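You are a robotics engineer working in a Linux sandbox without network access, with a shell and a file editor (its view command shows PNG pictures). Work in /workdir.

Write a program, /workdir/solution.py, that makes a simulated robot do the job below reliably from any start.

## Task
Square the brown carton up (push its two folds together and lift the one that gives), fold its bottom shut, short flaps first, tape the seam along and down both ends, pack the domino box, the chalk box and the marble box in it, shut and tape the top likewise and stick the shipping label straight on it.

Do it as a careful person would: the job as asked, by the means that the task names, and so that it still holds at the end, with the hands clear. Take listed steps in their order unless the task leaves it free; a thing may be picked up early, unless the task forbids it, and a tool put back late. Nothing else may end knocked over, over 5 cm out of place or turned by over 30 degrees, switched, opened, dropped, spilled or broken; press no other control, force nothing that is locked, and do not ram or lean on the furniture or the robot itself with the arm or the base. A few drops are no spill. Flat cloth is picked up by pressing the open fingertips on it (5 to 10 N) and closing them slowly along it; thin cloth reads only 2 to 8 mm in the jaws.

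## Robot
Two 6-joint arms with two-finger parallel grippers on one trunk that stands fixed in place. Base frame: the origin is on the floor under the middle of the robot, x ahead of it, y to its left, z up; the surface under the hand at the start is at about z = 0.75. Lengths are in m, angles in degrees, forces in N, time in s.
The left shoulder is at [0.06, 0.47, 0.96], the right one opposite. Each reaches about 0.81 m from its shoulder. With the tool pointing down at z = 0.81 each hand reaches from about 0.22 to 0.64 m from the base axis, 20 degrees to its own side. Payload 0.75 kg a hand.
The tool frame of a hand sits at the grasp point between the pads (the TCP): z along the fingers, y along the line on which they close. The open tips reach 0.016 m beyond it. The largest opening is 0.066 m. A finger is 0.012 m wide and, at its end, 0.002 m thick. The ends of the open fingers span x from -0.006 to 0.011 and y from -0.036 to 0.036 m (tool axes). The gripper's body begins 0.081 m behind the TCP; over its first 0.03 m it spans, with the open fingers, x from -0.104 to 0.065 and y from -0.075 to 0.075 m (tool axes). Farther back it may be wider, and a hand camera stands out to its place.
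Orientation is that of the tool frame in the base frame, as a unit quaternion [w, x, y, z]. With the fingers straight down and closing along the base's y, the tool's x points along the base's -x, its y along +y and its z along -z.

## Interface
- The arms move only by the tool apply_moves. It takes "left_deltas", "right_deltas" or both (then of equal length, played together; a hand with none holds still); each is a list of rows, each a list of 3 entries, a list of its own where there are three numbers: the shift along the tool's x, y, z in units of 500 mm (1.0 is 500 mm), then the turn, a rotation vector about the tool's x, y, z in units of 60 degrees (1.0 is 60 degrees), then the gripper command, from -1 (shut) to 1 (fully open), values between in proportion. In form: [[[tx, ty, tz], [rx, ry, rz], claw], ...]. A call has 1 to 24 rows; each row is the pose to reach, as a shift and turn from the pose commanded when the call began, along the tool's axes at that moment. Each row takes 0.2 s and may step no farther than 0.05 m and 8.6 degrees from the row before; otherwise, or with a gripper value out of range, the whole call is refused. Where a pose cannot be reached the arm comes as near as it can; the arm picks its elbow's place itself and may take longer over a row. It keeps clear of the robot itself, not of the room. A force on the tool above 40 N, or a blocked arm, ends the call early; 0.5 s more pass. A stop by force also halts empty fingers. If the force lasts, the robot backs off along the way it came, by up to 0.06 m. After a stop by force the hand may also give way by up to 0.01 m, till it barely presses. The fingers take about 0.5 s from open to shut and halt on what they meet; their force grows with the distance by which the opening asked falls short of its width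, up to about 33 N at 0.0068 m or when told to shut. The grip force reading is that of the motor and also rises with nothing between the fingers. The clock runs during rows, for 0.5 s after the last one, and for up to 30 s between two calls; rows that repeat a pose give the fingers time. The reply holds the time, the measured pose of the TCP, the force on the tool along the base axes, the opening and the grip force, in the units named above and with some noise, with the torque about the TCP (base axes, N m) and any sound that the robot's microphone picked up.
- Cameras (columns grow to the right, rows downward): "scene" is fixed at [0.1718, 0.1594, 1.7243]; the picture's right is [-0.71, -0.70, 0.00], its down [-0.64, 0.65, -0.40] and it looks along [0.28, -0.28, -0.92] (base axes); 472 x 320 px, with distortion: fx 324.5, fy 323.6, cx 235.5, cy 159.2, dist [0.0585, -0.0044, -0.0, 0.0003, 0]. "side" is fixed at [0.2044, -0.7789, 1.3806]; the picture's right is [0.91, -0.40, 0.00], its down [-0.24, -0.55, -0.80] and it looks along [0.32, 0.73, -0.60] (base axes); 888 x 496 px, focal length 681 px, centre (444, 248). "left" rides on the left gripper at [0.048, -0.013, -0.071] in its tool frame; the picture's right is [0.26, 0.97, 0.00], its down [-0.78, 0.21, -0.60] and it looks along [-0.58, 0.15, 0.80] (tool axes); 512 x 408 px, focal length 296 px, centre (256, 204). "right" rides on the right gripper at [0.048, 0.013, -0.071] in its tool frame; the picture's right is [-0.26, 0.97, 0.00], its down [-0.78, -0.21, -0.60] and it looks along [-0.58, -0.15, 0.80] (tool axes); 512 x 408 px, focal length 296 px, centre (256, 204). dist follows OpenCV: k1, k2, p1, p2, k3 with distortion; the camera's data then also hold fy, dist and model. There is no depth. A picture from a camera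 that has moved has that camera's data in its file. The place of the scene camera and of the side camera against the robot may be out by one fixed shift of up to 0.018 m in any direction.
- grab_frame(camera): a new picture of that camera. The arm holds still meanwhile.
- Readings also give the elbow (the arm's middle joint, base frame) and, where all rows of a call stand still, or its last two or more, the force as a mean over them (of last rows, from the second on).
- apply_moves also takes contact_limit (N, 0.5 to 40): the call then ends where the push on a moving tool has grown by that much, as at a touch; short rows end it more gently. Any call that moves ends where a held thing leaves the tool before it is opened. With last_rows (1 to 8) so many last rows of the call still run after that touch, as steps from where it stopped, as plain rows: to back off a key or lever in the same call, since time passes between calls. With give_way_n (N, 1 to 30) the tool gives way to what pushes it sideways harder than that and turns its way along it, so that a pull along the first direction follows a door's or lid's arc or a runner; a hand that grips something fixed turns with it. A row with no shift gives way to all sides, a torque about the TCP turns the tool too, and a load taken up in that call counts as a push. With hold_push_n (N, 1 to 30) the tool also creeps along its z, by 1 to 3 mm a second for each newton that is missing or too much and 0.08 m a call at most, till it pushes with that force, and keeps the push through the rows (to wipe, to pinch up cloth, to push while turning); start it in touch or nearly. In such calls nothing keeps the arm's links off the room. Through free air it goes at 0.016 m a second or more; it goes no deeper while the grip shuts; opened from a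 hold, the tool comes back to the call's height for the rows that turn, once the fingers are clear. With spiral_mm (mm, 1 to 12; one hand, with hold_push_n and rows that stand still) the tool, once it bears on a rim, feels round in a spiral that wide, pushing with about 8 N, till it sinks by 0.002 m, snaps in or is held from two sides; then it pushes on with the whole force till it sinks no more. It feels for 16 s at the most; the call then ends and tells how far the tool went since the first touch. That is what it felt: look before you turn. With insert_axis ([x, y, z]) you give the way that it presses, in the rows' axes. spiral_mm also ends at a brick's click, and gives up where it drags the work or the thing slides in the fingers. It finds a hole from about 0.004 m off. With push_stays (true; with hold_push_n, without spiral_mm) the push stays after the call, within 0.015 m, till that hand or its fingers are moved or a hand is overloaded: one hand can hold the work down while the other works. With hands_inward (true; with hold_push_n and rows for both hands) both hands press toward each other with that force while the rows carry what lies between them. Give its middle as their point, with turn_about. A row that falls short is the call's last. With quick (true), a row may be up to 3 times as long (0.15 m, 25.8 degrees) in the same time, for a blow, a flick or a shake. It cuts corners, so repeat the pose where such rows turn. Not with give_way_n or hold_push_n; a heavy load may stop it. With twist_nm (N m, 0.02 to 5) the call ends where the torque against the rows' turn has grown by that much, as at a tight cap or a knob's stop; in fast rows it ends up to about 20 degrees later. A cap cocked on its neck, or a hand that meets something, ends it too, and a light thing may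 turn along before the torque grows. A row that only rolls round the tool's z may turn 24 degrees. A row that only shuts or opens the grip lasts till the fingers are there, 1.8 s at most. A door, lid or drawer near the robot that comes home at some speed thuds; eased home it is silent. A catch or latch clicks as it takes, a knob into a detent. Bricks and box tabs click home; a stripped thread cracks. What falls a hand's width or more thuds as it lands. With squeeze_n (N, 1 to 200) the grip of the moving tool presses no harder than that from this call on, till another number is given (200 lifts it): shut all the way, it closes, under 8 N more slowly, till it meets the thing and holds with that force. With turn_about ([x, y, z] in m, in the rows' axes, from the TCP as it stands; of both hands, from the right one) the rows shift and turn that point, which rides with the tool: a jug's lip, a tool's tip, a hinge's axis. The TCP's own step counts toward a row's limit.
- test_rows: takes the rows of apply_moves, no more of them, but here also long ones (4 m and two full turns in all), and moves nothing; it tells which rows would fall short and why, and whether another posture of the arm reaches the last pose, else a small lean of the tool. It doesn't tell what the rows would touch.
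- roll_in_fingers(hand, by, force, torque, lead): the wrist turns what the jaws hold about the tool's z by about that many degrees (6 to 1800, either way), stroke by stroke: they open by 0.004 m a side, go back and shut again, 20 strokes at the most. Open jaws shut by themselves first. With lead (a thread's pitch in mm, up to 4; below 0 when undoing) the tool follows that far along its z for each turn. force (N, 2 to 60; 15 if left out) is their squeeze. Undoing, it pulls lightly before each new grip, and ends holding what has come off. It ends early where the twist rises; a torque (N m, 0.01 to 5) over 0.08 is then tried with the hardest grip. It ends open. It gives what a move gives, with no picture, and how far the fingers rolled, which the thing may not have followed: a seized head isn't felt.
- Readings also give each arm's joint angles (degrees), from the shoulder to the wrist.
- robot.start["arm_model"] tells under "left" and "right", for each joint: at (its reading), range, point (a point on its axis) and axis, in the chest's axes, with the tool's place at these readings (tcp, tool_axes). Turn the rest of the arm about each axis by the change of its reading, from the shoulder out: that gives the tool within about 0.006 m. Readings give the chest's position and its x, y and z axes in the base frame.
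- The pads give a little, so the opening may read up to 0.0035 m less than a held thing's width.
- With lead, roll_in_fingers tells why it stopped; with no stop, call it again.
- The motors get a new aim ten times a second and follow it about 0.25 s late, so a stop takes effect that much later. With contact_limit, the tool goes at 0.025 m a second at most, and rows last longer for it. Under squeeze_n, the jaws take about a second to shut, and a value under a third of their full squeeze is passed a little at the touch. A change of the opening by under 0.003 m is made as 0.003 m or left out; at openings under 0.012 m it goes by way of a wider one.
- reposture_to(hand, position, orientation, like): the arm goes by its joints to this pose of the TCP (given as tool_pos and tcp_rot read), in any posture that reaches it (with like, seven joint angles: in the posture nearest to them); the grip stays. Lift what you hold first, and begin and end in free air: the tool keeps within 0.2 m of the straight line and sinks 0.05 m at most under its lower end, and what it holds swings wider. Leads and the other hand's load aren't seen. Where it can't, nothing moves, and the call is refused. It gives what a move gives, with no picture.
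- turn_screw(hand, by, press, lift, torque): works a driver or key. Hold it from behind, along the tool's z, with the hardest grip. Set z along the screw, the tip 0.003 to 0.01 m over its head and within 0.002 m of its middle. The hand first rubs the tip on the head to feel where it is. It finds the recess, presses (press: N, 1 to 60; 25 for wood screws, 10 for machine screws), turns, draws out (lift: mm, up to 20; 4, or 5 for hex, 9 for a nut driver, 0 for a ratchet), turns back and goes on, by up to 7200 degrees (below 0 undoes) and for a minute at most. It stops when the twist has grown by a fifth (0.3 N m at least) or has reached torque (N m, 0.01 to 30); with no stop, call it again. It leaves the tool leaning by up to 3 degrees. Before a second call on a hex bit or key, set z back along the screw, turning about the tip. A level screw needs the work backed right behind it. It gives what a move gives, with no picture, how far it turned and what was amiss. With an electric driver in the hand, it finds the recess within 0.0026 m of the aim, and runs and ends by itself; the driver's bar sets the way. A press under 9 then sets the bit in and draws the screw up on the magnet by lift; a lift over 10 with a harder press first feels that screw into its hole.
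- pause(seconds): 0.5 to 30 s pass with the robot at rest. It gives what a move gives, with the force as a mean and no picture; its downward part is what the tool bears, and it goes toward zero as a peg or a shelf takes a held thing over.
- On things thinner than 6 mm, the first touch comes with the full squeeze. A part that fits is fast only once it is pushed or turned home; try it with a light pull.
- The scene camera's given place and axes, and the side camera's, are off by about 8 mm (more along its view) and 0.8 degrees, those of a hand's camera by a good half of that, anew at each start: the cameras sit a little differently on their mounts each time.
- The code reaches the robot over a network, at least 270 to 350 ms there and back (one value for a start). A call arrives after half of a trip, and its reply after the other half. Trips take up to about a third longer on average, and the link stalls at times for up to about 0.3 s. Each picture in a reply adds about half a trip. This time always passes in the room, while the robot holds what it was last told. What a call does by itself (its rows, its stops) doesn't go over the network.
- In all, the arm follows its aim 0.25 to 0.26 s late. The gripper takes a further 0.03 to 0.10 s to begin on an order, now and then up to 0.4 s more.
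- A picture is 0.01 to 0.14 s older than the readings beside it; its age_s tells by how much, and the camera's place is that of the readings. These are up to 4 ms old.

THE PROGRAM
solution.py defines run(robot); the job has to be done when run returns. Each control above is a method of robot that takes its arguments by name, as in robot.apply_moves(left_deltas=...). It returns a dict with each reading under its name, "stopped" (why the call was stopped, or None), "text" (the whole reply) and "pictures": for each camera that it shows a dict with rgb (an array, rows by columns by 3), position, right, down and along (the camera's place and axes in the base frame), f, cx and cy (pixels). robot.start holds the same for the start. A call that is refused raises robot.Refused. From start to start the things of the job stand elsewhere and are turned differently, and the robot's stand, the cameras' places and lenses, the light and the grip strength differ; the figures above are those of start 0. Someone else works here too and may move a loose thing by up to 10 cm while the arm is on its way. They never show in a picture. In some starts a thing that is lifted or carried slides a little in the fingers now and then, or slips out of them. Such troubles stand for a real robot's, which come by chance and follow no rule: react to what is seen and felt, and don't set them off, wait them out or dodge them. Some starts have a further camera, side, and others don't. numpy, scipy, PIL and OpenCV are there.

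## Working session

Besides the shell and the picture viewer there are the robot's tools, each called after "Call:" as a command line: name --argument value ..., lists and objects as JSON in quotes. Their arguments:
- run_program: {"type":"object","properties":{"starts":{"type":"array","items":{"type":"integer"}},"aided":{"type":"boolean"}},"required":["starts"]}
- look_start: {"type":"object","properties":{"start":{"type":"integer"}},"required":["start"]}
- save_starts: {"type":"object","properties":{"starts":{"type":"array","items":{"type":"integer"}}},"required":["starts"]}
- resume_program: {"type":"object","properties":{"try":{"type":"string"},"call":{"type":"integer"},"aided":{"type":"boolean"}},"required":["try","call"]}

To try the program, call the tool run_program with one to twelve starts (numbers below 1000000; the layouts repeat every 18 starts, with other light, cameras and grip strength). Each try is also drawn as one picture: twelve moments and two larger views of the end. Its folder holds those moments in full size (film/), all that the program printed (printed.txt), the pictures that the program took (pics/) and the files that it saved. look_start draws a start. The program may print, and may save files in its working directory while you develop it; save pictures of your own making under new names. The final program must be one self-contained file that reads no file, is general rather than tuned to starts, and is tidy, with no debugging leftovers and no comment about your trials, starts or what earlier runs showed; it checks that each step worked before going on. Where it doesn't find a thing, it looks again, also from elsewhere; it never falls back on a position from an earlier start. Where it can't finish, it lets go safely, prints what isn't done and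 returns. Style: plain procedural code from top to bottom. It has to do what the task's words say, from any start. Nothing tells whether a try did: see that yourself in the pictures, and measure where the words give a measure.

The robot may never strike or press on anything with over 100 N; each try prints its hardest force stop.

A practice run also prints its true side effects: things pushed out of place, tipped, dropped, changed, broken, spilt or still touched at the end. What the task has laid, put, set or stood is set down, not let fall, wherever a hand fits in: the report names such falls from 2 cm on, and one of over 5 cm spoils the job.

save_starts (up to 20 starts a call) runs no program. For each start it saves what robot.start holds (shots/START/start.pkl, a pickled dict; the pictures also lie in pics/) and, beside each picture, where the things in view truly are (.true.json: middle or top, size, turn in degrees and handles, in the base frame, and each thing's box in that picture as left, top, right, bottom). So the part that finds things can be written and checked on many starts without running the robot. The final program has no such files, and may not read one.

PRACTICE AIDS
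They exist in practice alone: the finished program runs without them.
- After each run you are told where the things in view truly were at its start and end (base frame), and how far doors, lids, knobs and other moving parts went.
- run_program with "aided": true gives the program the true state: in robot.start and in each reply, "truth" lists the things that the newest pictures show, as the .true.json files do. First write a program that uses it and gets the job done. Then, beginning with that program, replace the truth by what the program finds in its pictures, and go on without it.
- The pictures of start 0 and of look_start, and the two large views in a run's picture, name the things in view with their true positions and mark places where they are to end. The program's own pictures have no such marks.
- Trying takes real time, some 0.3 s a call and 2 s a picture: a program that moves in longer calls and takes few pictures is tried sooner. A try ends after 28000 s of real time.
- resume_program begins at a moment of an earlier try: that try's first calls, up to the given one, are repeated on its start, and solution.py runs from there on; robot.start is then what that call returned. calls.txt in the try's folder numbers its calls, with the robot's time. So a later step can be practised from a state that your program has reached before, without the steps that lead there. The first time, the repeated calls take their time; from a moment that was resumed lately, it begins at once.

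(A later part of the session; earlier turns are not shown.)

```bash
cd /workdir; cat src/d_vision.py src/e_things.py
```

```text
# ---------------------------------------------------------------- fitting shapes to pictures

def line_edges(*corners, piece=0.02):
    """A chain of straight lines cut into short pieces: an array of (start, end)."""
    chains = [np.linspace(a, b, int(norm(np.subtract(b, a)) / piece + 0.7) + 1) for a, b in zip(corners, corners[1:])]
    return np.concatenate([np.stack([chain[:-1], chain[1:]], 1) for chain in chains])


def ring_edges(centre, radius, count, first=0, last=360):
    points = centre + radius * np.array([heading(a) for a in np.linspace(first, last, count + 1)])
    return np.stack([points[:-1], points[1:]], 1)


def block_edges(box):
    centre, R, half = box
    pieces = []
    for k in range(3):
        line = np.linspace(-half[k], half[k], int(half[k] * 100 + 0.63) + 1)[:, None] * R[:, k]
        for i, j in ((1, 1), (1, -1), (-1, 1), (-1, -1)):
            points = centre + line + i * half[k - 1] * R[:, k - 1] + j * half[k - 2] * R[:, k - 2]
            pieces.append(np.stack([points[:-1], points[1:]], 1))
    return np.concatenate(pieces)


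def shape_of(blocks):
    """A shape is an array of edge pieces with a list of the blocks that fill it."""
    return np.concatenate([block_edges(box) for box in blocks]), list(blocks)


def moved(shape, p, R):
    return p + shape[0] @ R.T, [(p + R @ centre, R @ axes, half) for centre, axes, half in shape[1]]


def hidden(eye, points, blocks):
    """Which points are hidden from the eye by the blocks."""
    out = np.zeros(len(points), bool)
    for centre, R, half in blocks:
        start, way = (eye - centre) @ R, (points - eye) @ R + 1e-9
        a, b = (0.0004 - half - start) / way, (half - 0.0004 - start) / way
        near, far = np.minimum(a, b).max(1), np.maximum(a, b).min(1)
        out |= (near < far) & (near < 1) & (far > 0)
    return out


def free_view(shot):
    """The pixels of a picture that show neither the hand's own fingers, nor the other arm, nor a load."""
    if 'free' not in shot:
        free = np.zeros(shot['rgb'].shape[:2], np.uint8)
        free[3:-3, 3:-3] = 1
        for points in shot['masks']:
            points = points[(points - shot['p']) @ shot['R'][:, 2] > 0.008]
            if len(points) > 2:
                hull = cv2.convexHull(np.clip(project(shot, points), -3000, 3000).astype(np.int32))
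                cv2.fillConvexPoly(free, hull, 0)
                cv2.polylines(free, [hull], True, 0, 16)
        shot['free'] = free
    return shot['free']


def near_card(shot):
    """The pixels of a picture that have the colour of card, or lie beside such."""
    red, green, blue = np.moveaxis(cv2.blur(shot['rgb'], (3, 3)).astype(np.float32), 2, 0)
    card = (red > 1.15 * blue + 5) & (red > 0.97 * green) & (green > blue)
    return cv2.dilate(cv2.erode(card.astype(np.uint8), np.ones((3, 3))), np.ones((13, 13)))


def slopes(shot, blur, card=False):
    """The colour steps across the picture's columns and rows, as relative changes; if asked, only those at card."""
    level = np.log(shot['rgb'].astype(np.float32) + 25)
    level = cv2.GaussianBlur(level + 1.5 * (level - level.mean(2, keepdims=True)), (0, 0), blur)
    scale = 1.25 * (blur + 0.5) * (near_card(shot)[..., None].astype(np.float32) if card else 1)
    return [cv2.Sobel(level, cv2.CV_32F, *way, ksize=1) * scale for way in ((1, 0), (0, 1))]


def sample(image, pixels):
    flat = pixels.reshape(-1, 2).astype(np.float32)
    padded = np.resize(flat, (len(flat) // 1000 + 1, 1000, 2))
    values = cv2.remap(image, padded, None, cv2.INTER_LINEAR).reshape(padded.size // 2, -1)
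    return values[:len(flat)].reshape(pixels.shape[:-1] + values.shape[1:])


def edge_strength(shot, steps, ends, samples=4, most=1.0):
    """How clearly each piece with these ends (..., 2, 2) lies on an edge of the picture, and how much it counts."""
    along = ends[..., 1, :] - ends[..., 0, :]
    length = np.linalg.norm(along, axis=-1) + 1e-6
    pixels = ends[..., :1, :] + (np.arange(samples)[:, None] + 0.5) / samples * along[..., None, :]
    right, down = (sample(image, pixels).mean(-2) for image in steps)
    step = np.linalg.norm(right * along[..., 1:] - down * along[..., :1], axis=-1) / length
    seen = sample(free_view(shot), pixels).min((-1, -2)) * np.minimum(length / 10, 1)
    return (np.log1p(np.minimum(step, most) / 0.03) - 0.7) * seen, seen


def in_sight(shot, shape, others=()):
    middle = shape[0].mean(1)
    return ~hidden(shot['p'], middle, [*shape[1], *others]) & ((middle - shot['p']) @ shot['R'][:, 2] > 0.03)


def best_shots(shots, shape, count):
    """The pictures that show most of a shape."""
    def shown(shot):
        ends = project(shot, shape[0][in_sight(shot, shape)])
        return (sample(free_view(shot), ends).min((1, 2)) * np.linalg.norm(ends[:, 1] - ends[:, 0], axis=1) ** 0.5).sum()
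    return sorted(shots, key=shown, reverse=True)[:count] if len(shots) > count else shots


def distinct(found, keep, angle):
    """The best few places out of (score, x, y, yaw) that differ from each other."""
    best = []
    for _, x, y, yaw in sorted(found, reverse=True):
        if len(best) < keep and all(np.hypot(x - b[0], y - b[1]) > 0.025 or abs(wrap(yaw - b[2])) > angle for b in best):
            best.append((x, y, yaw))
    return best


def edge_places(shots, name, guess, yaws, reach, keep, bare=0.0):
    """The likeliest places of a thing within `reach` of a guess and with so much bare table round, going by its edges."""
    line = np.arange(-reach, reach + 0.001, 0.008)
    grid = np.stack(np.meshgrid(line, line, [0], indexing='ij'), -1).reshape(-1, 3)
    grid = grid[bare_round(guess[:3] + grid) >= bare] if bare else grid
    steps, found = [slopes(shot, 3.5, name == 'carton') for shot in shots], []
    for yaw in yaws:
        shape, score = model_of(name)(np.r_[guess[:3], yaw, guess[4:]]), np.zeros(len(grid))
        for shot, step in zip(shots, steps):
            seen = in_sight(shot, shape)
            pieces = shape[0][seen][::1 + seen.sum() // 90]
            if len(pieces):
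                ends = project(shot, grid[:, None, None] + pieces).astype(np.float32)
                score += edge_strength(shot, step, ends, 1, 0.25)[0].sum(1) * seen.sum() / len(pieces)
        found += [(score[k], *(guess[:2] + grid[k, :2]), yaw) for k in np.argsort(-score)[:12]]
    return [np.r_[x, y, guess[2], yaw, guess[4:]] for x, y, yaw in distinct(found, keep, 14)]


def coloured(shot, hue):
    """How well each pixel agrees with a hue in degrees, or with white for None."""
    tone, depth, light = np.moveaxis(cv2.cvtColor(shot['rgb'].astype(np.float32) / 255, cv2.COLOR_RGB2HSV), 2, 0)
    if hue is None:
        return ramp(depth, 0.22, 0.12) * ramp(light - max(0.55, 0.75 * np.percentile(light, 85)), 0, 0.15)
    width = 20 if abs(wrap(hue - 20)) < 30 else 32
    return ramp(np.abs(wrap(tone - hue)), width, width / 2) * ramp(depth, 0.12, 0.22) * ramp(light, 0.1, 0.2)


CELL = 0.004
CELLS = np.stack(np.meshgrid(np.arange(0.1, 0.9, CELL), np.arange(-0.85, 0.65, CELL), indexing='ij'), -1)


def bare_round(points):
    """How far the table is bare, or covered by the carton alone, round each point."""
    cells = np.clip(np.round((points[..., :2] - CELLS[0, 0]) / CELL).astype(int), 0, np.array(CELLS.shape[:2]) - 1)
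    return S['bare'][cells[..., 0], cells[..., 1]]


def colour_map(shots, hue, z):
    """How well each cell of the level z agrees with a hue, mostly by the pictures that show it steeply and near."""
    points = np.dstack([CELLS, np.full(CELLS.shape[:2], z)])
    total, count = np.zeros(CELLS.shape[:2]), np.full(CELLS.shape[:2], 0.15)
    for shot in shots:
        pixels = project(shot, points)
        sight = points - shot['p']
        seen = sample(free_view(shot), pixels)[..., 0] * (sight @ shot['R'][:, 2] > 0.03)
        seen = seen * sight[..., 2] ** 2 / (sight ** 2).sum(-1) ** 2
        total, count = total + seen * sample(coloured(shot, hue), pixels)[..., 0], count + seen
    return total / count


def colour_places(shots, hue, z, patches, yaws, keep):
    """The likeliest (x, y, yaw) of a thing whose top at the level z has patches (x, y, length, width) of a hue."""
    picture_of, found = colour_map(shots, hue, z), []
    line = np.arange(-55, 56) * CELL
    around = np.stack(np.meshgrid(line, line, indexing='ij'), -1)
    for yaw in yaws:
        local = around @ about_z(yaw)[:2, :2]
        outside = np.array([(np.abs(local - patch[:2]) - np.divide(patch[2:], 2)).max(-1) for patch in patches])
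        inner, rim = outside.min(0) < 0, (outside.min(0) > 0.014) & (outside[0] < 0.034)
        score = cv2.filter2D(picture_of, -1, inner / inner.sum() - 2.5 * rim / rim.sum(), borderType=cv2.BORDER_CONSTANT)
        peaks = (score > 0.12) & (score == cv2.dilate(score, np.ones((9, 9), np.uint8))) & (CELLS[..., 0] < 0.76)
        found += [(value, *cell, yaw) for value, cell in zip(score[peaks], CELLS[peaks])]
    return distinct(found, keep, 180 if len(patches) == 1 else 25)


def refine(shots, model, guess, steps, others=(), blurs=(3, 1.6, 1.2, 0.9)):
    """Adjust the parameters of a model that have a step, till its edges lie on the pictures' edges.

    Gives the parameters, the edges' mean strength and their total strength."""
    x, steps = np.array(guess, float), np.diag(steps)[np.nonzero(steps)]
    random, size = np.random.default_rng(0), len(steps)
    for blur in blurs:
        shape, offsets, tables, weights, rates = model(x), np.arange(-15, 16) * blur * 0.4, [], [], []
        changed = np.array([model(x + step)[0].mean(1) for step in steps])
        for shot in shots:
            seen = in_sight(shot, shape, others)
            ends = project(shot, shape[0][seen])
            normal = (ends[:, 1] - ends[:, 0])[:, ::-1] * [1, -1]
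            normal /= np.linalg.norm(normal, axis=1)[:, None] + 1e-9
            table, weight = edge_strength(shot, slopes(shot, blur), ends[:, None] + offsets[:, None, None] * normal[:, None, None])
            rate_of = ((project(shot, changed[:, seen]) - project(shot, shape[0][seen].mean(1))) * normal).sum(-1)
            used = weight[:, 15] > 0
            tables, weights, rates = tables + [table[used]], weights + [weight[used, 15]], rates + [rate_of[:, used]]
        table, rates, kept = np.vstack(tables), np.hstack(rates) / (blur * 0.4), np.zeros((1, size))
        for spread in (blur + 1.5) * 0.82 ** np.arange(20):
            moves = (random.uniform(size=(160, size)) < 3 / size) * random.normal(0, spread, (160, size))
            guesses = np.vstack([kept, kept[random.integers(len(kept), size=160)] + moves])
            at = np.clip(15 + guesses @ rates, 0, 29.999)
            row, low = np.arange(len(table)), at.astype(int)
            total = (table[row, low] * (1 + low - at) + table[row, low + 1] * (at - low)).sum(1)
            order = np.argsort(0.02 * (guesses ** 2).sum(1) - total)
            kept = guesses[order[:2 + int(4 * spread)]]
        x = x + kept[0] @ steps
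    return x, float(total[order[0]] / max(np.hstack(weights).sum(), 12)), float(total[order[0]])


# ---------------------------------------------------------------- the things of the job

BOARD = 0.006       # the thickness of the boards that things lie on
TABLE_BEFORE_STAND = 0.44       # how far the table reaches toward the robot from the leaflet's stand
WOOD = 32           # the hue of the table and of card
ITEMS = {'domino box': (0.14, 0.05, 0.034), 'chalk box': (0.09, 0.054, 0.028), 'marble box': (0.055, 0.055, 0.045)}
LABEL = np.array([0.057, 0.038, 0.075])         # half its length, half its width, its height on the feeder
ROLL, ROLLER, HANDLE = np.array([[0, 0, 0.029], [0.104, -0.06, 0.029], [-0.127, -0.0255, 0.029]])      # on the lying gun


def rectangle(x0, x1, y0, y1, z):
    return line_edges((x0, y0, z), (x1, y0, z), (x1, y1, z), (x0, y1, z), (x0, y0, z))


SHAPES = {name: shape_of([block(Z * size[2] / 2, size)]) for name, size in ITEMS.items()}
SHAPES['label'] = (np.concatenate([rectangle(-LABEL[0], LABEL[0], -LABEL[1], LABEL[1], LABEL[2]),
                                   rectangle(-0.024, 0.082, -0.057, 0.057, 0.073)[::2]]
                                  + [line_edges((x, y * 0.039, 0.074), (x, y * 0.049, 0.074))
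                                     for x in (-0.0325, -0.025) for y in (1, -1)]),
                   [block([0.03, 0, 0.0365], [0.106, 0.116, 0.073]), block([-0.028, 0, 0.072], [0.058, 0.076, 0.002])])
SHAPES['gun'] = (np.concatenate([block_edges(block(HANDLE, [0.13, 0.0215, 0.027])), ring_edges(ROLL + Z * 0.023, 0.0545, 24),
                                 ring_edges(ROLL + Z * 0.023, 0.038, 20), ring_edges(ROLLER + Z * 0.023, 0.013, 8)]),
                 [block(HANDLE, [0.13, 0.0215, 0.027]), block(ROLLER - Z * 0.004, [0.026, 0.026, 0.05])]
                 + [block(ROLL - Z * 0.004, [0.1, 0.042, 0.05], about_z(a)) for a in (0, 45, 90, 135)])
SHAPES['stand'] = shape_of([block(about_y(30) @ [0.002, 0, 0.1535], [0.004, 0.425, 0.307], about_y(30))])
TOPS = {        # hue, height, patches of that hue, the turn after which these look alike, and after which the thing does
    'domino box': (124, 0.034, [(0, 0, 0.14, 0.05)], 180, 180),
    'chalk box': (214, 0.028, [(0, 0, 0.09, 0.054)], 180, 180),
    'marble box': (277, 0.045, [(0, 0, 0.055, 0.055)], 90, 90),
    'label': (None, LABEL[2], [(0, 0, 0.114, 0.076)], 180, 360),
    'gun': (0, 0.047, [(0, 0, 0.068, 0.068), (*HANDLE[:2], 0.13, 0.024)], 360, 360)}

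# A thing's place is (x, y, z, yaw). The carton's goes on: pitch, roll, the angle between its walls, and the
# angles of its flaps (near, far, left, right; upper end first), counted inward from straight.
YAW, PITCH, TILT, SHEAR, NEAR, FAR, LEFT, RIGHT = range(3, 11)
LONG, WIDE, HIGH, FLAP, CARD = 0.11, 0.075, 0.0505, 0.075, 0.0035        # the first three are halves


def carton_axes(x):
    return about_z(x[YAW]) @ about_y(x[PITCH]) @ turn(X * x[TILT])


def carton_blocks(x):
    """Four walls and eight flaps about the carton's middle, with x along the long walls and z along the folds."""
    side = heading(180 - x[SHEAR])
    out = np.cross(side, Z)
    walls, flaps = [], []
    for end in (1, -1):
        for middle, normal, half, high in ((-X * LONG, -out, WIDE, HIGH - CARD), (X * LONG, out, WIDE, HIGH - CARD),
                                           (side * WIDE, Y, LONG, HIGH), (-side * WIDE, -Y, LONG, HIGH)):
            middle, along, angle = middle + normal * CARD / 2, np.cross(Z, normal), x[NEAR + len(flaps)]
            way = end * Z * cosd(angle) - normal * sind(angle)
            flaps.append(block(middle + end * Z * high + way * FLAP / 2, [CARD, 2 * half - 0.003, FLAP],
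                               np.column_stack([np.cross(along, way), along, way])))
            walls.append(block(middle, [CARD, 2 * half, 2 * high], np.column_stack([normal, along, Z])))
    return walls[:4] + flaps


def model_of(name):
    """The function that gives a thing's shape from its place."""
    if name == 'carton':
        return lambda x: moved(shape_of(carton_blocks(x)), x[:3], carton_axes(x))
    return lambda x: moved(SHAPES[name], x[:3], about_z(x[YAW]))


def shape_at(name):
    return model_of(name)(S['things'][name])


def others_than(name):
    return [box for other in S['things'] if other != name for box in shape_at(other)[1]]


def best_fit(name, shots, guesses, steps):
    """The fit with most edge strength from several guesses: place, mean strength, total strength."""
    model, others = model_of(name), others_than(name)
    fits = [refine(best_shots(shots, model(guess), 6), model, guess, steps, others, (3, 1.6)) for guess in guesses]
    if not fits:
        return None, 0, 0
    x = max(fits, key=lambda fit: fit[1] * fit[2])[0]
    return refine(best_shots(shots, model(x), 6), model, x, steps, others, (1.6, 1.2, 0.9))


def likeliest(name, shots):
    """The likeliest place of a box, the label or the gun in pictures, with its edges' mean and total strength."""
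    hue, top, patches, alike, same = TOPS[name]
    z = S['things'][name][2] if name in S['things'] else S['table'] + BOARD
    model, guesses = model_of(name), [S['things'][name]] if name in S['things'] else []
    for x, y, yaw in colour_places(shots, hue, z + top, patches, range(0, alike, 10), 4):
        for guess in np.array([[x, y, z, yaw + more] for more in range(0, same, alike)]):
            guesses += edge_places(best_shots(shots, model(guess), 4), name, guess, guess[YAW] + np.arange(-24, 25, 4), 0.008, 2)
    return best_fit(name, shots, guesses, [0.001, 0.001, 0.0005, 0.8])


def locate(name, shots):
    """True, with its place noted, if a box, the label or the gun shows clearly in the pictures."""
    x, strength, total = likeliest(name, shots)
    if strength > 1.9 and total > 30:
        S['things'][name] = x
        return True
    return False
```

```bash
cd /workdir; cat src/a_base.py
```

```text
"""Set a carton up, tape its bottom, pack three boxes in it, tape its top and label it.

The arms and cameras are calibrated from pictures of the table. Things are found by fitting their edges to pictures,
and are looked at again before and after each step. The job's steps are listed in STEPS, at the end.
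"""
from itertools import groupby, product

import cv2
import numpy as np
from scipy.sparse.csgraph import dijkstra
from scipy.spatial.distance import cdist
from scipy.spatial.transform import Rotation

HANDS = ('left', 'right')
X, Y, Z = np.eye(3)
S = {}          # what is known: the robot, its last readings, its calibration, the things


class Failed(Exception):
    """A step of the job that could not be done."""


def check(condition, complaint):
    if not condition:
        raise Failed(complaint)


# ---------------------------------------------------------------- geometry

def sind(a):
    return np.sin(np.radians(a))


def cosd(a):
    return np.cos(np.radians(a))


def norm(v):
    return float(np.linalg.norm(v))


def unit(v):
    return np.asarray(v, float) / norm(v)


def ramp(x, a, b):
    """Goes from 0 at a to 1 at b."""
    return np.clip((x - a) / (b - a), 0, 1)


def wrap(a, period=360):
    return (a + period / 2) % period - period / 2


def heading(a):
    return np.array([cosd(a), sind(a), 0.0])


def yaw_of(v):
    return float(np.degrees(np.arctan2(v[1], v[0])))


def turn(degrees):
    """Rotation matrix of a rotation vector in degrees."""
    return cv2.Rodrigues(np.radians(np.array(degrees, float)))[0]


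def turn_of(R):
    return np.degrees(Rotation.from_matrix(R).as_rotvec())


def axes_zy(z, y):
    """Tool axes with the fingers along z, closing as near along y as can be."""
    z = unit(z)
    y = unit(y - z * np.dot(y, z))
    return np.column_stack([np.cross(y, z), y, z])


def axes_zx(z, x):
    z = unit(z)
    x = unit(x - z * np.dot(x, z))
    return np.column_stack([x, np.cross(z, x), z])


def placed(point, R, offset):
    """The tool pose that brings the tool's point `offset` to `point`."""
    return point - R @ np.asarray(offset, float), R


def shifted(target, by):
    """A pose with its grip, shifted and without any push."""
    return (target[0] + by, *target[1:3])


def backed(target, far, width=0.04):
    """A pose drawn back along the fingers, with these open."""
    return target[0] - target[1][:, 2] * far, target[1], claw(width)


# ---------------------------------------------------------------- the arms

LIMITS = np.array([[-175, 175], [-104, 70], [2, 178], [-175, 175], [-105, 126], [-175, 175]], float)
STIFFNESS = np.array([3.7, 3.7, 3.7, 0.9, 1.7, 0.18])      # N m for a degree
UPPER, FORE, HAND, BEND = 0.30594, 0.3, 0.1997, 11.31
SIDE = {'left': -1, 'right': 1}
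OTHER = {'left': 'right', 'right': 'left'}
TIP = 0.016


def about_z(a):
    c, s = cosd(a), sind(a)
    return np.array([[c, -s, 0], [s, c, 0], [0, 0, 1.0]])


def about_y(a):
    c, s = cosd(a), sind(a)
    return np.array([[c, 0, s], [0, 1.0, 0], [-s, 0, c]])


def shoulder(hand):
    return np.array([0.06, -SIDE[hand] * 0.47, 0.96])


def links(hand, q):
    """Elbow, wrist, TCP and tool axes at the joint angles q."""
    s = SIDE[hand]
    A = about_z(s * q[0])
    B = A @ about_y(q[1] + q[2])
    R = B @ about_z(s * q[3]) @ about_y(q[4]) @ about_z(s * q[5])
    elbow = shoulder(hand) + A @ about_y(q[1] + BEND)[:, 2] * UPPER
    wrist = elbow + B[:, 2] * FORE
    return elbow, wrist, wrist + R[:, 2] * HAND, R


def forward(hand, q):
    return links(hand, q)[2:]


def inverse(hand, p, R, near=None, margin=0.0):
    """Joint angles for a tool pose, in the posture nearest to `near`; None if there are none."""
    s = SIDE[hand]
    d = p - R[:, 2] * HAND - shoulder(hand)
    reach = norm(d)
    if not 0.1 < reach < UPPER + FORE - 0.002 - margin * 0.002:
        return None
    azimuth = yaw_of(d)
    down = np.degrees(np.arccos(d[2] / reach))
    q2 = down - BEND - np.degrees(np.arccos((UPPER ** 2 + reach ** 2 - FORE ** 2) / (2 * UPPER * reach)))
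    pitch = down + np.degrees(np.arccos((FORE ** 2 + reach ** 2 - UPPER ** 2) / (2 * FORE * reach)))
    W = (about_z(azimuth) @ about_y(pitch)).T @ R
    found = []
    for f in (1, -1):
        q = np.array([s * azimuth, q2, pitch - q2, s * yaw_of(f * W[:, 2]),
                      f * np.degrees(np.arccos(np.clip(W[2, 2], -1, 1))), s * yaw_of([-f * W[2, 0], f * W[2, 1]])])
        if (q >= LIMITS[:, 0] + margin).all() and (q <= LIMITS[:, 1] - margin).all():
            found.append(q)
    near = np.array([30, 0, 90, 0, 90, 0]) if near is None else near
    return min(found, key=lambda q: np.abs(q - near).sum()) if found else None


def read_pose(hand):
    w, x, y, z = S['read'][hand + '_tcp_rot']
    return np.array(S['read'][hand + '_tool_pos']), Rotation.from_quat([x, y, z, w]).as_matrix()


def read_joints(hand):
    coarse = np.delete(S['read'][hand + '_joint angles'], 2)
    fine = inverse(hand, *read_pose(hand), near=coarse)
    return coarse if fine is None or np.abs(fine - coarse).max() > 0.5 else fine


def joints(hand):
    """The true joint angles: the readings plus their calibrated offsets."""
    return read_joints(hand) + S[hand]['offset']


def pose(hand):
    return forward(hand, joints(hand))


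def aim(hand):
    """What the hand was last told: position, axes, grip and push."""
    return (*forward(hand, S[hand]['aim']), S[hand]['grip'], S[hand]['push'])


def gap(hand):
    return S['read'][hand + '_finger_gap']


def claw(width):
    return float(np.clip(2 * width / 0.066 - 1, -1, 1))


def call(name, **arguments):
    reply = getattr(S['robot'], name)(**arguments)
    if 'time' in reply:
        S['read'] = reply
        S['heard'] += ''.join(line for line in reply['text'].split('\n') if line.startswith('heard'))
    return reply


def trailing(hand, q, way):
    """How far the soft joints stay behind their command when they move in the senses `way`."""
    elbow, wrist, tcp, _ = links(hand, q)
    out = heading(SIDE[hand] * q[0])
    load = 9.81 * np.dot(0.85 * elbow + 0.99 * wrist + 0.36 * tcp - 2.2 * shoulder(hand), out)
    friction = np.array([0.17, 0.1 + 0.16 * load, 0.32, 0.23, 0.29, 0.23]) * S[hand]['friction']
    return friction * way + np.array([0, -0.06 - 0.17 * load, -0.5, 0.05, 0.12, 0])


def yielding(hand, q, forces):
    """How far the soft joints give way where the hand exerts forces: a list of (force, its point in tool axes)."""
    elbow, wrist, tcp, R = links(hand, q)
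    s = SIDE[hand]
    across, fore = about_z(s * q[0])[:, 1], unit(wrist - elbow)
    axes = np.array([s * Z, across, across, s * fore, turn(fore * s * q[3]) @ across, s * R[:, 2]])
    origins = np.array([shoulder(hand), shoulder(hand), elbow, wrist, wrist, wrist])
    return sum((axes * np.cross(tcp + R @ point - origins, force)).sum(1) for force, point in forces) / STIFFNESS


def reposture(hand, q, command):
    """Have the robot take an arm to the joint angles q, at which its tool reads as `command`."""
    call('reposture_to', hand=hand, position=command[0].tolist(), like=np.insert(q - S[hand]['offset'], 2, 0).tolist(),
         orientation=np.roll(Rotation.from_matrix(command[1]).as_quat(), 1).tolist())
    S[hand].update(command=command, aim=q, way=np.zeros(6), push=np.zeros(3))


def sync(hand):
    """Command the pose where the arm stands, so that the commanded pose is known exactly."""
    try:
        reposture(hand, joints(hand), read_pose(hand))
    except S['robot'].Refused:
        S[hand].update(command=read_pose(hand), aim=joints(hand), way=np.zeros(6), push=np.zeros(3))


def rows_of(hand, commands):
    p0, R0 = S[hand]['command']
    return [[(R0.T @ (p - p0) / 0.5).tolist(), (turn_of(R0.T @ R) / 60).tolist(), float(g)] for p, R, g in commands]


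def empty(hand):
    """Note that a hand holds nothing and pushes with its fingertips."""
    S[hand].update(point=np.array([0, 0, TIP]), weight=(np.zeros(3), np.zeros(3)), load=None)


def idle(hand):
    return S[hand]['load'] is None and not S[hand]['push'].any()


def play(tracks, **options):
    """Run lists of (true joint angles, grip, push) for one or both arms. False if the robot stopped early."""
    commands = {hand: [] for hand in tracks}
    last = {hand: S[hand]['command'] for hand in tracks}
    for hand in tracks:
        S[hand]['aim'] = joints(hand)
    for k in range(max(len(track) for track in tracks.values())):
        goal, parts = {}, 1
        for hand, track in tracks.items():
            q, grip, push = track[min(k, len(track) - 1)]
            arm = S[hand]
            arm['way'] = np.clip(arm['way'] + (q - arm['aim']) / 0.25, -1, 1)
            arm.update(aim=q, grip=grip, push=push)
            given = yielding(hand, q, [(push, arm['point']), arm['weight']])
            p, R = forward(hand, q - arm['offset'] + trailing(hand, q, arm['way']) + given)
            goal[hand] = p, turn_of(last[hand][1].T @ R)
            parts = max(parts, int(norm(p - last[hand][0]) / 0.049) + 1, int(norm(goal[hand][1]) / 8.4) + 1)
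        for hand, (p, spin) in goal.items():
            p0, R0 = last[hand]
            commands[hand] += [(p0 + (p - p0) * i / parts, R0 @ turn(spin * i / parts), S[hand]['grip'])
                               for i in range(1, parts + 1)]
            last[hand] = commands[hand][-1][:2]
    for k in range(0, len(commands[hand]), 24):
        reply = call('apply_moves', **{h + '_deltas': rows_of(h, c[k:k + 24]) for h, c in commands.items()}, **options)
        for hand in tracks:
            S[hand]['command'] = commands[hand][k:k + 24][-1][:2]
        if reply['stopped'] or 'out of reach' in reply['text']:
            pressing = {h: [(S[h]['aim'], S[h]['grip'], S[h]['push'])] for h in HANDS if h not in tracks and S[h]['push'].any()}
            for hand in HANDS:
                sync(hand)
            if pressing:
                play(pressing)
            return False
    return True


def track_of(hand, poses):
    """Joint angles, grip and push along a list of (position, axes[, grip[, push]])."""
    q, grip, track = S[hand]['aim'], S[hand]['grip'], []
    for target in poses:
        q, before = inverse(hand, target[0], target[1], near=q), q
        if q is None or (track and np.abs(q - before).max() > 60):
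            raise Failed(f'the {hand} hand cannot reach {np.round(target[0], 3)}')
        grip = target[2] if len(target) > 2 else grip
        track.append((q, grip, target[3] if len(target) > 3 else np.zeros(3)))
    return track


def follow(hold=0, left=None, right=None, **options):
    """Move along lists of poses, one for each row."""
    lists = {hand: poses for hand, poses in zip(HANDS, (left, right)) if poses}
    return play({hand: track_of(hand, poses + poses[-1:] * hold) for hand, poses in lists.items()}, **options)


def between(a, b, count):
    """Poses from a to b. The grip is b's from the first; a push grows or fades on the way."""
    spin = turn_of(a[1].T @ b[1])
    pushes = [end[3] if len(end) > 3 else np.zeros(3) for end in (a, b)]
    return [(a[0] + (b[0] - a[0]) * f, a[1] @ turn(spin * f), *b[2:3],
             *([pushes[0] + (pushes[1] - pushes[0]) * f] if len(b) > 2 else [])) for f in np.arange(1, count + 1) / count]


def rows_needed(a, b, step):
    return int(max(norm(b[0] - a[0]) / step, norm(turn_of(a[1].T @ b[1])) / min(7, step * 250))) + 1


def move(left=None, right=None, step=0.035, **options):
    """Move one or both tools in a straight line to (position, axes[, grip])."""
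    goals = {hand: goal for hand, goal in zip(HANDS, (left, right)) if goal is not None}
    count = max(rows_needed(aim(hand), goal, step) for hand, goal in goals.items())
    return follow(**{hand: between(aim(hand), goal, count) for hand, goal in goals.items()}, **options)


def shift(hand, by, push=None, **options):
    p, R, grip, _ = aim(hand)
    return move(**{hand: (p + by, R, grip, np.zeros(3) if push is None else push)}, **options)


def sweep(poses_at, a, b, step, **options):
    """Move along the poses that a function gives by hand, for values from a to b."""
    poses = [poses_at(value) for value in np.linspace(a, b, int(abs(b - a) / step + 0.99) + 1)[1:]]
    return follow(**{hand: [both[hand] for both in poses] for hand in poses[0]}, **options)


def set_grip(hand, grip, hold=2, **options):
    return play({hand: [(S[hand]['aim'], grip, S[hand]['push'])] * (1 + hold)}, **options)


def joint_track(hand, way, grip, step):
    """Rows that lead by the joints through a list of joint angles."""
    track, grip = [], S[hand]['grip'] if grip is None else grip
    for a, b in zip([S[hand]['aim'], *way], way):
        poses = [forward(hand, q) for q in np.linspace(a, b, 11)]
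        count = 10 * max(max(norm(m[0] - n[0]) / step, norm(turn_of(m[1].T @ n[1])) / (190 * step))
                         for m, n in zip(poses, poses[1:]))
        count = int(max(count, np.abs(b - a).max() / 12)) + 1
        track += [(q, grip, np.zeros(3)) for q in np.linspace(a, b, count + 1)[1:]]
    return track


def swing_joints(hand, way, grip=None, step=0.04):
    """Move by the joints through a list of joint angles. Rows cannot turn the wrist over, so the robot does that."""
    for flipped, part in groupby(way, lambda q: q[4] < 0):
        part = list(part)
        if flipped != (S[hand]['aim'][4] < 0):
            try:
                reposture(hand, part[0], forward(hand, part[0] - S[hand]['offset']))
            except S['robot'].Refused:
                return False
        if not play({hand: joint_track(hand, part, grip, step)}):
            return False
    return True


def carry(hand, poses):
    """Move along poses with something in the hand, going on after a stop. False if it has been lost."""
    for _ in range(3):
        if follow(**{hand: poses}, hold=1) or gap(hand) < 0.001:
            break
        poses = poses[int(np.argmin([rows_needed(aim(hand), target, 0.004) for target in poses])):]
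    return gap(hand) >= 0.001
```

```bash
cd /workdir; cat dev/full.py; cat dev/whole_tail.py; cat dev/u.py; ls runs | tail -40; df -h /workdir | tail -1
```

```text
def logged(name,text=lambda r,*a:''):
    f=globals()[name]
    def g(*a,**k):
        r=f(*a,**k)
        try: t=text(r,*a)
        except Exception as e: t=repr(e)
        if t is not None: open('log.txt','a').write('%d %s %s\n'%(DBG['n'],name,t))
        return r
    globals()[name]=g
def cstate(*a): return '%s %s %s'%(np.round(S['things']['carton'][:3]*1000).astype(int),np.round(S['things']['carton'][3:11]).astype(int),ctext())
def marked(name):
    def t(*a):
        k=DBG.setdefault('count',{}); k[name]=k.get(name,0)+1
        if 'DRY' not in globals(): mark('%s%d'%(name,k[name]))
        return cstate()
    logged(name,t)
def lab(*a):
    l=DBG['now'].get('shipping label'); m,t,w=seam(); c=ctruth()
    if c: m=c[0]+c[1]@A(-.075*cosd(c[2]),0,.075*sind(c[2])+.0015)
    return l and (np.round(A(t,w,Z)@(l['centre']-m)*1000),l['yaw'],l['tilt'],l['foot_top_z'],ctext()[:30])
for n in 'survey square_up stand_on_flaps fold_short_flaps fold_right_flap take_gun put_gun_back close_end turn_over pack stand_carton'.split(): marked(n)
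logged('see_gun',lambda *a:'%s piv %.1f %s'%(np.round(S['right']['point']*1000,1),np.degrees(np.arcsin(S['right']['held'][1][2,0])),gtext()))
logged('start_tape',lambda r:'%s %s'%(r,gtext())); logged('tape_shown',lambda r,*a:np.round(r*100).astype(int).tolist() if np.isfinite(r).all() else np.round(r,2))
logged('taped',lambda r:r); logged('open_carton',cstate); logged('folds_give',lambda r,x,plan,most:(r,plan[1],most)); logged('overbend',cstate); logged('see_label',lambda r,*a:(r,lab()))
logged('still_there',lambda r,*a:None if r else a[0]); logged('set_box',lambda r,*a:a[:2])
def stages(first=0):
    for name,step in STEPS[first:]:
        globals()[step.__name__]()
    for h in HANDS: park(h)
    print('DONE')
logged('shove_clear',lambda r,n:(S['things'][n],DBG['now'].get(n,{}).get('centre')))
logged('slide_flat',lambda r,g:'%s %s'%(np.round(g[:4],3),cstate()))
logged('roll_tape',lambda r,a,b,p:'%s %s %s %s'%(np.round(A(*b[:2])*1000),r is not None and round(norm(r),1),S['heard'],gtext()))
logged('see_roller',lambda r:'%s %s'%(np.round(S['roller'],3),gtext()))
def _wrap(step):
    def g():
        try: globals()[step.__name__]()
        except Exception as e:
            print('FAILED',repr(e),[(x.name,x.lineno) for x in traceback.extract_tb(e.__traceback__) if x.name!='g'],DBG['n']); mark('failed'); raise
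    return g
STEPS=[(n,_wrap(s)) for n,s in STEPS]
DBG['quiet']=True
import os,sys
for f in sorted(os.listdir('/workdir/src')):
    if f.endswith('.py') and f[0]!='z': exec(open('/workdir/src/'+f).read())
import pickle,glob
np.set_printoptions(precision=4, suppress=True, linewidth=170)
def A(*v): return np.array(v,float)
def shots_of(run): return [pickle.load(open(f,'rb')) for f in sorted(glob.glob(f'/workdir/runs/{run}/shot_*.pkl'))]
def state(run,name):
    a,b=pickle.load(open(f'/workdir/runs/{run}/state_{name}.pkl','rb')); S.update(a); return b
def rect(s,O,a,b,na,nb,res):
    i,j=np.meshgrid(np.arange(na),np.arange(nb)); m=project(s,O+i[...,None]*res*a+j[...,None]*res*b).astype(np.float32)
    return cv2.remap(s['rgb'],m[...,0],m[...,1],cv2.INTER_CUBIC)
def save(ims,cols=None,name='a'):
    cols=cols or len(ims); H=max(i.shape[0] for i in ims); W=max(i.shape[1] for i in ims); M=np.zeros(((len(ims)+cols-1)//cols*H,cols*W,3),np.uint8)
    for k,i in enumerate(ims):
        if i.ndim==2: i=np.dstack([i]*3)
        M[k//cols*H:k//cols*H+i.shape[0],k%cols*W:k%cols*W+i.shape[1]]=i
    cv2.imwrite(f'/workdir/v/{name}.png',M[:,:,::-1])
import json
def layout(k):
    T={}
    for f in sorted(glob.glob(f'/workdir/shots/{k}/pics/*.true.json')):
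        for t in json.load(open(f))['things']: T.setdefault(t['name'],t)
    return T
def draw(shot,shapes,others=(),scale=1.0,mask=True):
    im=shot['rgb'].copy()
    if mask: im[free_view(shot)==0]//=2
    im=cv2.resize(im,None,fx=scale,fy=scale,interpolation=cv2.INTER_CUBIC)
    for sh,col in zip(shapes,[(255,0,255),(0,255,255),(255,255,0),(0,0,255)]*5):
        for a,b in (project(shot,sh[0][in_sight(shot,sh,others)])+.5)*scale-.5:
            if max(abs(a).max(),abs(b).max())<3000: cv2.line(im,tuple((a*16).astype(int)),tuple(((a+(b-a)*.5)*16).astype(int)),col,1,cv2.LINE_AA,4)
    return im
def finger_masks(s):
    p,R=s['tool']; f=FINGER+[0,s['gap']/2,0]; return [p+f@R.T,p+(f*[1,-1,1])@R.T]
114_start74
115_start107
115_start113
115_start80
115_start83
115_start92
115_start96
116_start100
116_start103
116_start113
116_start79
116_start81
116_start84
117_start81
118_start81
119_start81
120_start122
120_start123
120_start124
120_start126
120_start127
120_start129
120_start130
121_start201
121_start214
121_start227
121_start240
121_start253
121_start266
122_start279
122_start292
122_start305
122_start318
122_start331
122_start344
123_start279
123_start318
124_start279
125_start279
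126_start279
/dev/vda        252G  8.6G   73G  11% /
```

View /workdir/dev/keep/p318/358_right.png

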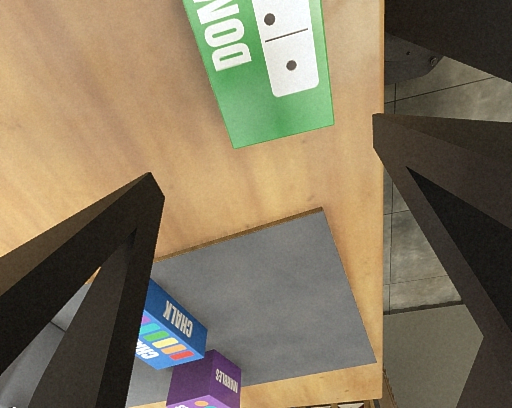

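```bash
cd /workdir; ls dev/keep/p318 | head -50; ls runs/123_start318 | head -80; cat runs/123_start318/log.txt | tail -20; cat dev/mk.sh; cat dev/dbg.py 2>/dev/null | head -90
```

```text
000_left.json
000_left.png
000_right.json
000_right.png
000_scene.json
000_scene.png
000_side.json
000_side.png
006_left.json
006_left.png
007_right.json
007_right.png
011_left.json
011_left.png
012_right.json
012_right.png
015_left.json
015_left.png
017_right.json
017_right.png
021_left.json
021_left.png
022_right.json
022_right.png
026_left.json
026_left.png
027_right.json
027_right.png
031_left.json
031_left.png
032_right.json
032_right.png
036_left.json
036_left.png
037_right.json
037_right.png
041_left.json
041_left.png
042_right.json
042_right.png
046_left.json
046_left.png
047_right.json
047_right.png
052_left.json
052_left.png
055_right.json
055_right.png
070_left.json
070_left.png
calls.txt
film
film.png
log.txt
marks.txt
pics
printed.txt
shot_005.pkl
shot_006.pkl
shot_009.pkl
shot_010.pkl
shot_013.pkl
shot_014.pkl
shot_017.pkl
shot_018.pkl
shot_021.pkl
shot_022.pkl
shot_025.pkl
shot_026.pkl
shot_029.pkl
shot_030.pkl
shot_033.pkl
shot_034.pkl
shot_037.pkl
shot_038.pkl
shot_042.pkl
shot_044.pkl
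shot_056.pkl
shot_058.pkl
shot_081.pkl
shot_084.pkl
shot_088.pkl
shot_091.pkl
shot_093.pkl
shot_105.pkl
shot_108.pkl
shot_113.pkl
shot_116.pkl
shot_118.pkl
shot_128.pkl
shot_131.pkl
shot_174.pkl
shot_178.pkl
shot_190.pkl
shot_193.pkl
shot_201.pkl
shot_205.pkl
shot_240.pkl
shot_244.pkl
shot_247.pkl
shot_250.pkl
shot_266.pkl
shot_269.pkl
shot_274.pkl
shot_276.pkl
shot_285.pkl
shot_288.pkl
shot_297.pkl
shot_300.pkl
shot_303.pkl
shot_316.pkl
shot_324.pkl
shot_334.pkl
shot_336.pkl
shot_339.pkl
shot_352.pkl
shot_359.pkl
shot_369.pkl
shot_371.pkl
shot_374.pkl
shot_386.pkl
shot_394.pkl
shot_404.pkl
shot_406.pkl
shot_410.pkl
shot_412.pkl
shot_421.pkl
shot_424.pkl
shot_466.pkl
shot_470.pkl
463 fold_right_flap [ 393 -161  803] [-22   0   0  90  90  90  90  90] C[ 389 -156  802] y-22.4 up[ 0 90  0] th90 babo=90 bat=90 fbo=90 ft=90 lbo=90 lt=90 rt=90
479 still_there gun
491 take_gun [ 391 -159  801] [-23   0   0  90  90  90  90  90] C[ 389 -156  802] y-22.4 up[ 0 90  0] th90 babo=90 bat=90 fbo=90 ft=90 lbo=90 lt=90 rt=90
494 see_gun [188.4  34.5 -21.8] piv -4.0  G piv-3 inp-1 tool[190  32 -15] carton[-92  17 129]
497 see_roller [ 0.    14.977]  G piv-3 inp-1 tool[190  31 -14] carton[-94   7 104]
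501 roll_tape [-126.   34.] 5.5 heard: snap, rip  G piv-1 inp-14 tool[195 -12 -10] carton[-127    7   28]
505 see_gun [195.4  34.5  -8.3] piv -0.2  G piv-1 inp-1 tool[197  33  -8] carton[-135   14   79]
509 see_roller [ 0.    17.052]  G piv-0 inp-1 tool[195  34  -6] carton[-100    0   79]
511 start_tape True  G piv-1 inp-0 tool[195  35  -8] carton[-97   0  65]
513 roll_tape [-25.  64.] 8.7 heard: rip, rip  G piv-0 inp-2 tool[195  31  -7] carton[-36  -3  65]
521 roll_tape [98. 64.] 8.7 heard: rip, rip, ripheard: rip  G piv0 inp-5 tool[195  22  -6] carton[90 -2 65]
527 roll_tape [126.  -8.] 5.5 heard: rip, snap, rip  G piv1 inp16 tool[178  91  -6] carton[126   1 -13]
541 put_gun_back [ 391 -159  801] [-23   0   0  90  90  90  90  90] C[ 389 -156  802] y-22.5 up[ 0 90  0] th90 babo=90 bat=90 ft=90 lt=90 rbo=90 rt=90
550 tape_shown [77, 76, 76]
553 tape_shown [69, 69, 70]
553 tape_shown [62, 62, 59, 59, 60, 57, 61, 59, 41, 42, 46, 45, 47, 48, 48, 48, 50, 54, 54, 55, 58]
553 taped True
553 close_end [ 392 -159  802] [-23   0   0  90  90  90  90  90] C[ 389 -156  802] y-22.4 up[ 0 90  0] th90 bat=90 ft=90 lbo=90 lt=90 rbo=90 rt=90
568 see_label (array([ 0.0022,  0.0021, -1.4678]), (array([ -8.,  31., 132.]), -113.0, 28, [0.91, 0.957], 'C[ 389 -156  802] y-22.4 up[ 0'))
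605 see_label (array([-0.0035, -0.0012,  1.7429]), (array([ 4., 31., 53.]), -111.0, 0, [0.854, 0.855], 'C[ 389 -156  802] y-22.5 up[ 0'))
#!/bin/bash
# mk.sh experiment.py : solution.py = src + dbg + experiment
cd /workdir; cat $(ls src/[a-z]*.py) dev/dbg.py dev/$1 > solution.py; python -m py_compile solution.py


# ---- dev only
import pickle, os, time, traceback
np.set_printoptions(precision=4, suppress=True, linewidth=170)
DBG={'n':0,'T':{},'now':{},'quiet':False}
START=int(os.getcwd().split('start')[-1]) if 'start' in os.getcwd() else -1
def A(*v): return np.array(v,float)
_call=call; _picture=picture
def call(name,**kw):
    r=_call(name,**kw); DBG['n']+=1
    if r.get('truth'):
        DBG['now']={t['name']:t for t in r['truth']}; DBG['T'].update(DBG['now'])
    if 'time' in r:
        extra=[l for l in r['text'].split('\n') if not l.startswith(('time','left_','right_','chest','left joints','right joints','stops so far'))]
        if extra and not DBG['quiet']: print('   >>',DBG['n'],[e[:150] for e in extra])
        with open('trace.txt','a') as f:
            where='>'.join(x.name for x in traceback.extract_stack()[:-1] if x.filename.endswith('solution.py') and x.name not in('run','stages','move','swing_joints','play','follow','<module>','call'))
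            if extra: f.write('      >> %s %s\n'%([e[:200] for e in extra],[np.round(joints(h)).astype(int).tolist() for h in HANDS]))
            f.write('%d t=%.0f %s %s | %s\n'%(DBG['n'],r['time'],where,' '.join('%s %s e%s F%s g%.1f'%(h[0].upper(),np.round(pose(h)[0]*1000).astype(int),np.round((pose(h)[0]-aim(h)[0])*1000).astype(int),np.round(r[h+'_wrist_force']).astype(int),gap(h)*1000) for h in HANDS if h+'_deltas' in kw),ctext()+gtext()))
    return r
def picture(hand):
    s=_picture(hand); s['n']=DBG['n']; pickle.dump(dict(s,truth=DBG.get('now'),things=dict(S['things'])),open('shot_%03d.pkl'%DBG['n'],'wb')); return s
def mark(name):
    open('marks.txt','a').write('%s %d t %.0f cpu %.0f\n'%(name,DBG['n'],S['read']['time'],time.process_time())); pickle.dump(({k:v for k,v in S.items() if k!='robot'},DBG),open(f'state_{name}.pkl','wb'))
def resume(robot,run,name):
    a,b=pickle.load(open(f'/workdir/runs/{run}/state_{name}.pkl','rb')); S.update(heard=''); S.update(a); [S[h].setdefault('gain',np.ones(3)) for h in HANDS]; DBG.update(b); S['robot']=robot; patch_view()
def ctruth(T=None):
    """front wall centre, axes (u,v,w), theta, flaps from whatever truth parts are listed"""
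    T=T or DBG['now']; P={n[13:]:t for n,t in T.items() if n.startswith('brown carton ') and 'pivot' in t}
    w=[P[n]['now'] for n in('left wall','right wall') if n in P]+[180-P[n]['now'] for n in('back wall',) if n in P]
    t=w[0] if w else DBG.get('theta',90); DBG['theta']=t
    e=A(-cosd(t),0,sind(t)); n=A(sind(t),0,cosd(t)); a=A(.11,0,.0015); b=A(-.11,0,.0015); U,V=X,Y
    M={'left wall':(a+.15*e,-V),'right wall':(b,-V),'back wall':(b+.15*e,-V)}
    for end,s in(('bottom',-1),('top',1)):
        M[f'front {end} flap']=(s*.0505*V,-s*U); M[f'back {end} flap']=(b+.15*e+A(.11,0,.00175)+s*.0505*V,s*U)
        M[f'left {end} flap']=(a+.075*e+n*.00175+s*.047*V,-s*e); M[f'right {end} flap']=(b+.075*e-n*.00175+s*.047*V,s*e)
    ks=[k for k in P if k in M]
    if len(ks)<2: return None
    F=A(1,-1,1); m=np.array([M[k][0]*F for k in ks]); d=np.array([P[k]['pivot'] for k in ks])
    H=(d-d.mean(0)).T@(m-m.mean(0))+0.01*sum(np.outer(P[k]['axis'],M[k][1]*F) for k in ks)
    Uu,_,Vt=np.linalg.svd(H); R=Uu@np.diag([1,1,np.linalg.det(Uu@Vt)])@Vt
    return d.mean(0)-R@m.mean(0),R*F,t,{''.join(x[0] if x not in('back','bottom') else x[:2] for x in k.split()[:2]):P[k]['now'] for k in ks if 'flap' in k}
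def ctext(T=None):
    c=ctruth(T)
    if c is None: return ''
    O,R,t,f=c; mid=O+R@A(-.075*cosd(t),0,.075*sind(t)+.0015)
    return 'C%s y%.1f up%s th%.0f %s'%(np.round(mid*1000).astype(int),wrap(yaw_of(R[:,0] if abs(R[2,0])<.7 else R[:,2]),180),np.round(np.degrees(np.arcsin(np.clip(R[2],-1,1)))).astype(int),t,' '.join('%s=%.0f'%kv for kv in sorted(f.items()) if abs(kv[1])>2))
def side():
    if "side" in DBG.get("cams",()): call("grab_frame",camera="side")
def scene(): call('grab_frame',camera='scene')
def gtruth():
    g=DBG['now'].get('red tape gun')
    if not g: return None
    p,R=pose('right'); d=unit(np.array(g['centre'])-g['handles'][0]); z=unit(R[:,2]-d*(d@R[:,2])); a=turn(z*10.3)@d; b=np.cross(-z,a)
    return np.array(g['centre'])+a*.037+b*.009+z*.029,np.column_stack([a,b,-z])
def gtext():
    g=gtruth()
    if 'gun' in S['things'] or g is None or 'carton' not in S['things']: return ''
    p,R=pose('right'); r=g[0]+g[1]@ROLLER; m,t,w=seam(); c=ctruth()
    if c: m=c[0]+c[1]@A(-.075*cosd(c[2]),0,.075*sind(c[2])+.0015)
    return ' G piv%.0f inp%.0f tool%s carton%s'%(np.degrees(np.arcsin(g[1][:,0]@R[:,2])),np.degrees(np.arcsin(g[1][:,0]@R[:,1])),np.round(R.T@(r-p)*1000).astype(int),np.round(A(t,w,Z)@(r-m)*1000).astype(int))
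def rep(tag):
    print(tag,DBG['n'],np.round(S['things']['carton'][:3]*1000),np.round(S['things']['carton'][3:11]),ctext()); mark(tag)
def rep(tag):
    print(tag,DBG['n'],np.round(S['things']['carton'][:3]*1000),np.round(S['things']['carton'][3:11]),ctext()); mark(tag)
def guarded(f):
    try: f()
    except Failed as e: print('FAILED',e,[(x.name,x.lineno) for x in traceback.extract_tb(e.__traceback__)][1:]); mark('failed')

def patch_view():
    for h in HANDS:
        if 'view' not in S[h]:
            s=situated(dict(rgb=np.zeros((408,512,3),np.uint8),f=296.0,c=A(255.5,203.5),hand=h,q=PARKED[h],other=PARKED[h],gap=.066))
            S[h]['view']=dict(f=s['f'],c=s['c'],free=free_view(dict(s,masks=s['masks'][:2])))
```

```bash
cd /workdir; ls dev/keep/p318 | grep png | awk -F_ '$1>335 && $1<400' | tr '\n' ' '; echo; sed -n 335,385p runs/122_start318/calls.txt | cut -c1-170; cat dev/keep/p318/358_right.json | head -c 900
```

```text
338_left.png 342_right.png 345_left.png 358_right.png 366_left.png 385_right.png 388_left.png 391_right.png 393_right.png 396_right.png 399_left.png 
335 747.4 s apply_moves
336 749.5 s apply_moves
337 750.8 s pause
338 751.2 s grab_frame
339 754.4 s apply_moves
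340 755.8 s pause
341 756.1 s grab_frame
342 758.7 s apply_moves
343 760.0 s pause
344 760.4 s grab_frame
345 762.8 s pause
346 763.2 s grab_frame
347 766.4 s apply_moves
348 767.8 s pause
349 768.2 s grab_frame
350 774.2 s apply_moves
351 775.5 s pause
352 775.9 s grab_frame
353 778.8 s apply_moves
354 780.1 s pause
355 780.5 s grab_frame
356 783.4 s apply_moves
357 784.7 s pause
358 785.2 s grab_frame
359 788.8 s apply_moves
360 790.2 s pause
361 790.5 s grab_frame
362 794.9 s apply_moves
363 796.3 s pause
364 796.7 s grab_frame
365 800.3 s apply_moves
366 801.7 s pause
367 802.1 s grab_frame
368 805.8 s apply_moves
369 807.1 s pause
370 807.6 s grab_frame
371 811.2 s apply_moves
372 812.6 s pause
373 812.9 s grab_frame
374 814.7 s apply_moves
375 816.0 s pause
376 816.4 s grab_frame
377 819.4 s apply_moves
378 820.7 s pause
379 821.0 s grab_frame
380 822.7 s apply_moves
381 824.5 s apply_moves
382 826.8 s apply_moves
383 832.4 s apply_moves
384 833.5 s apply_moves
385 838.7 s apply_moves
{"position": [0.3164, -0.1027, 0.9271], "right": [-0.9738, 0.2272, 0.0146], "down": [0.191, 0.7806, 0.5951], "along": [0.1239, 0.5823, -0.8035], "f": 296.5, "cx": 256.0, "cy": 204.0, "age_s": 0.103}
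```

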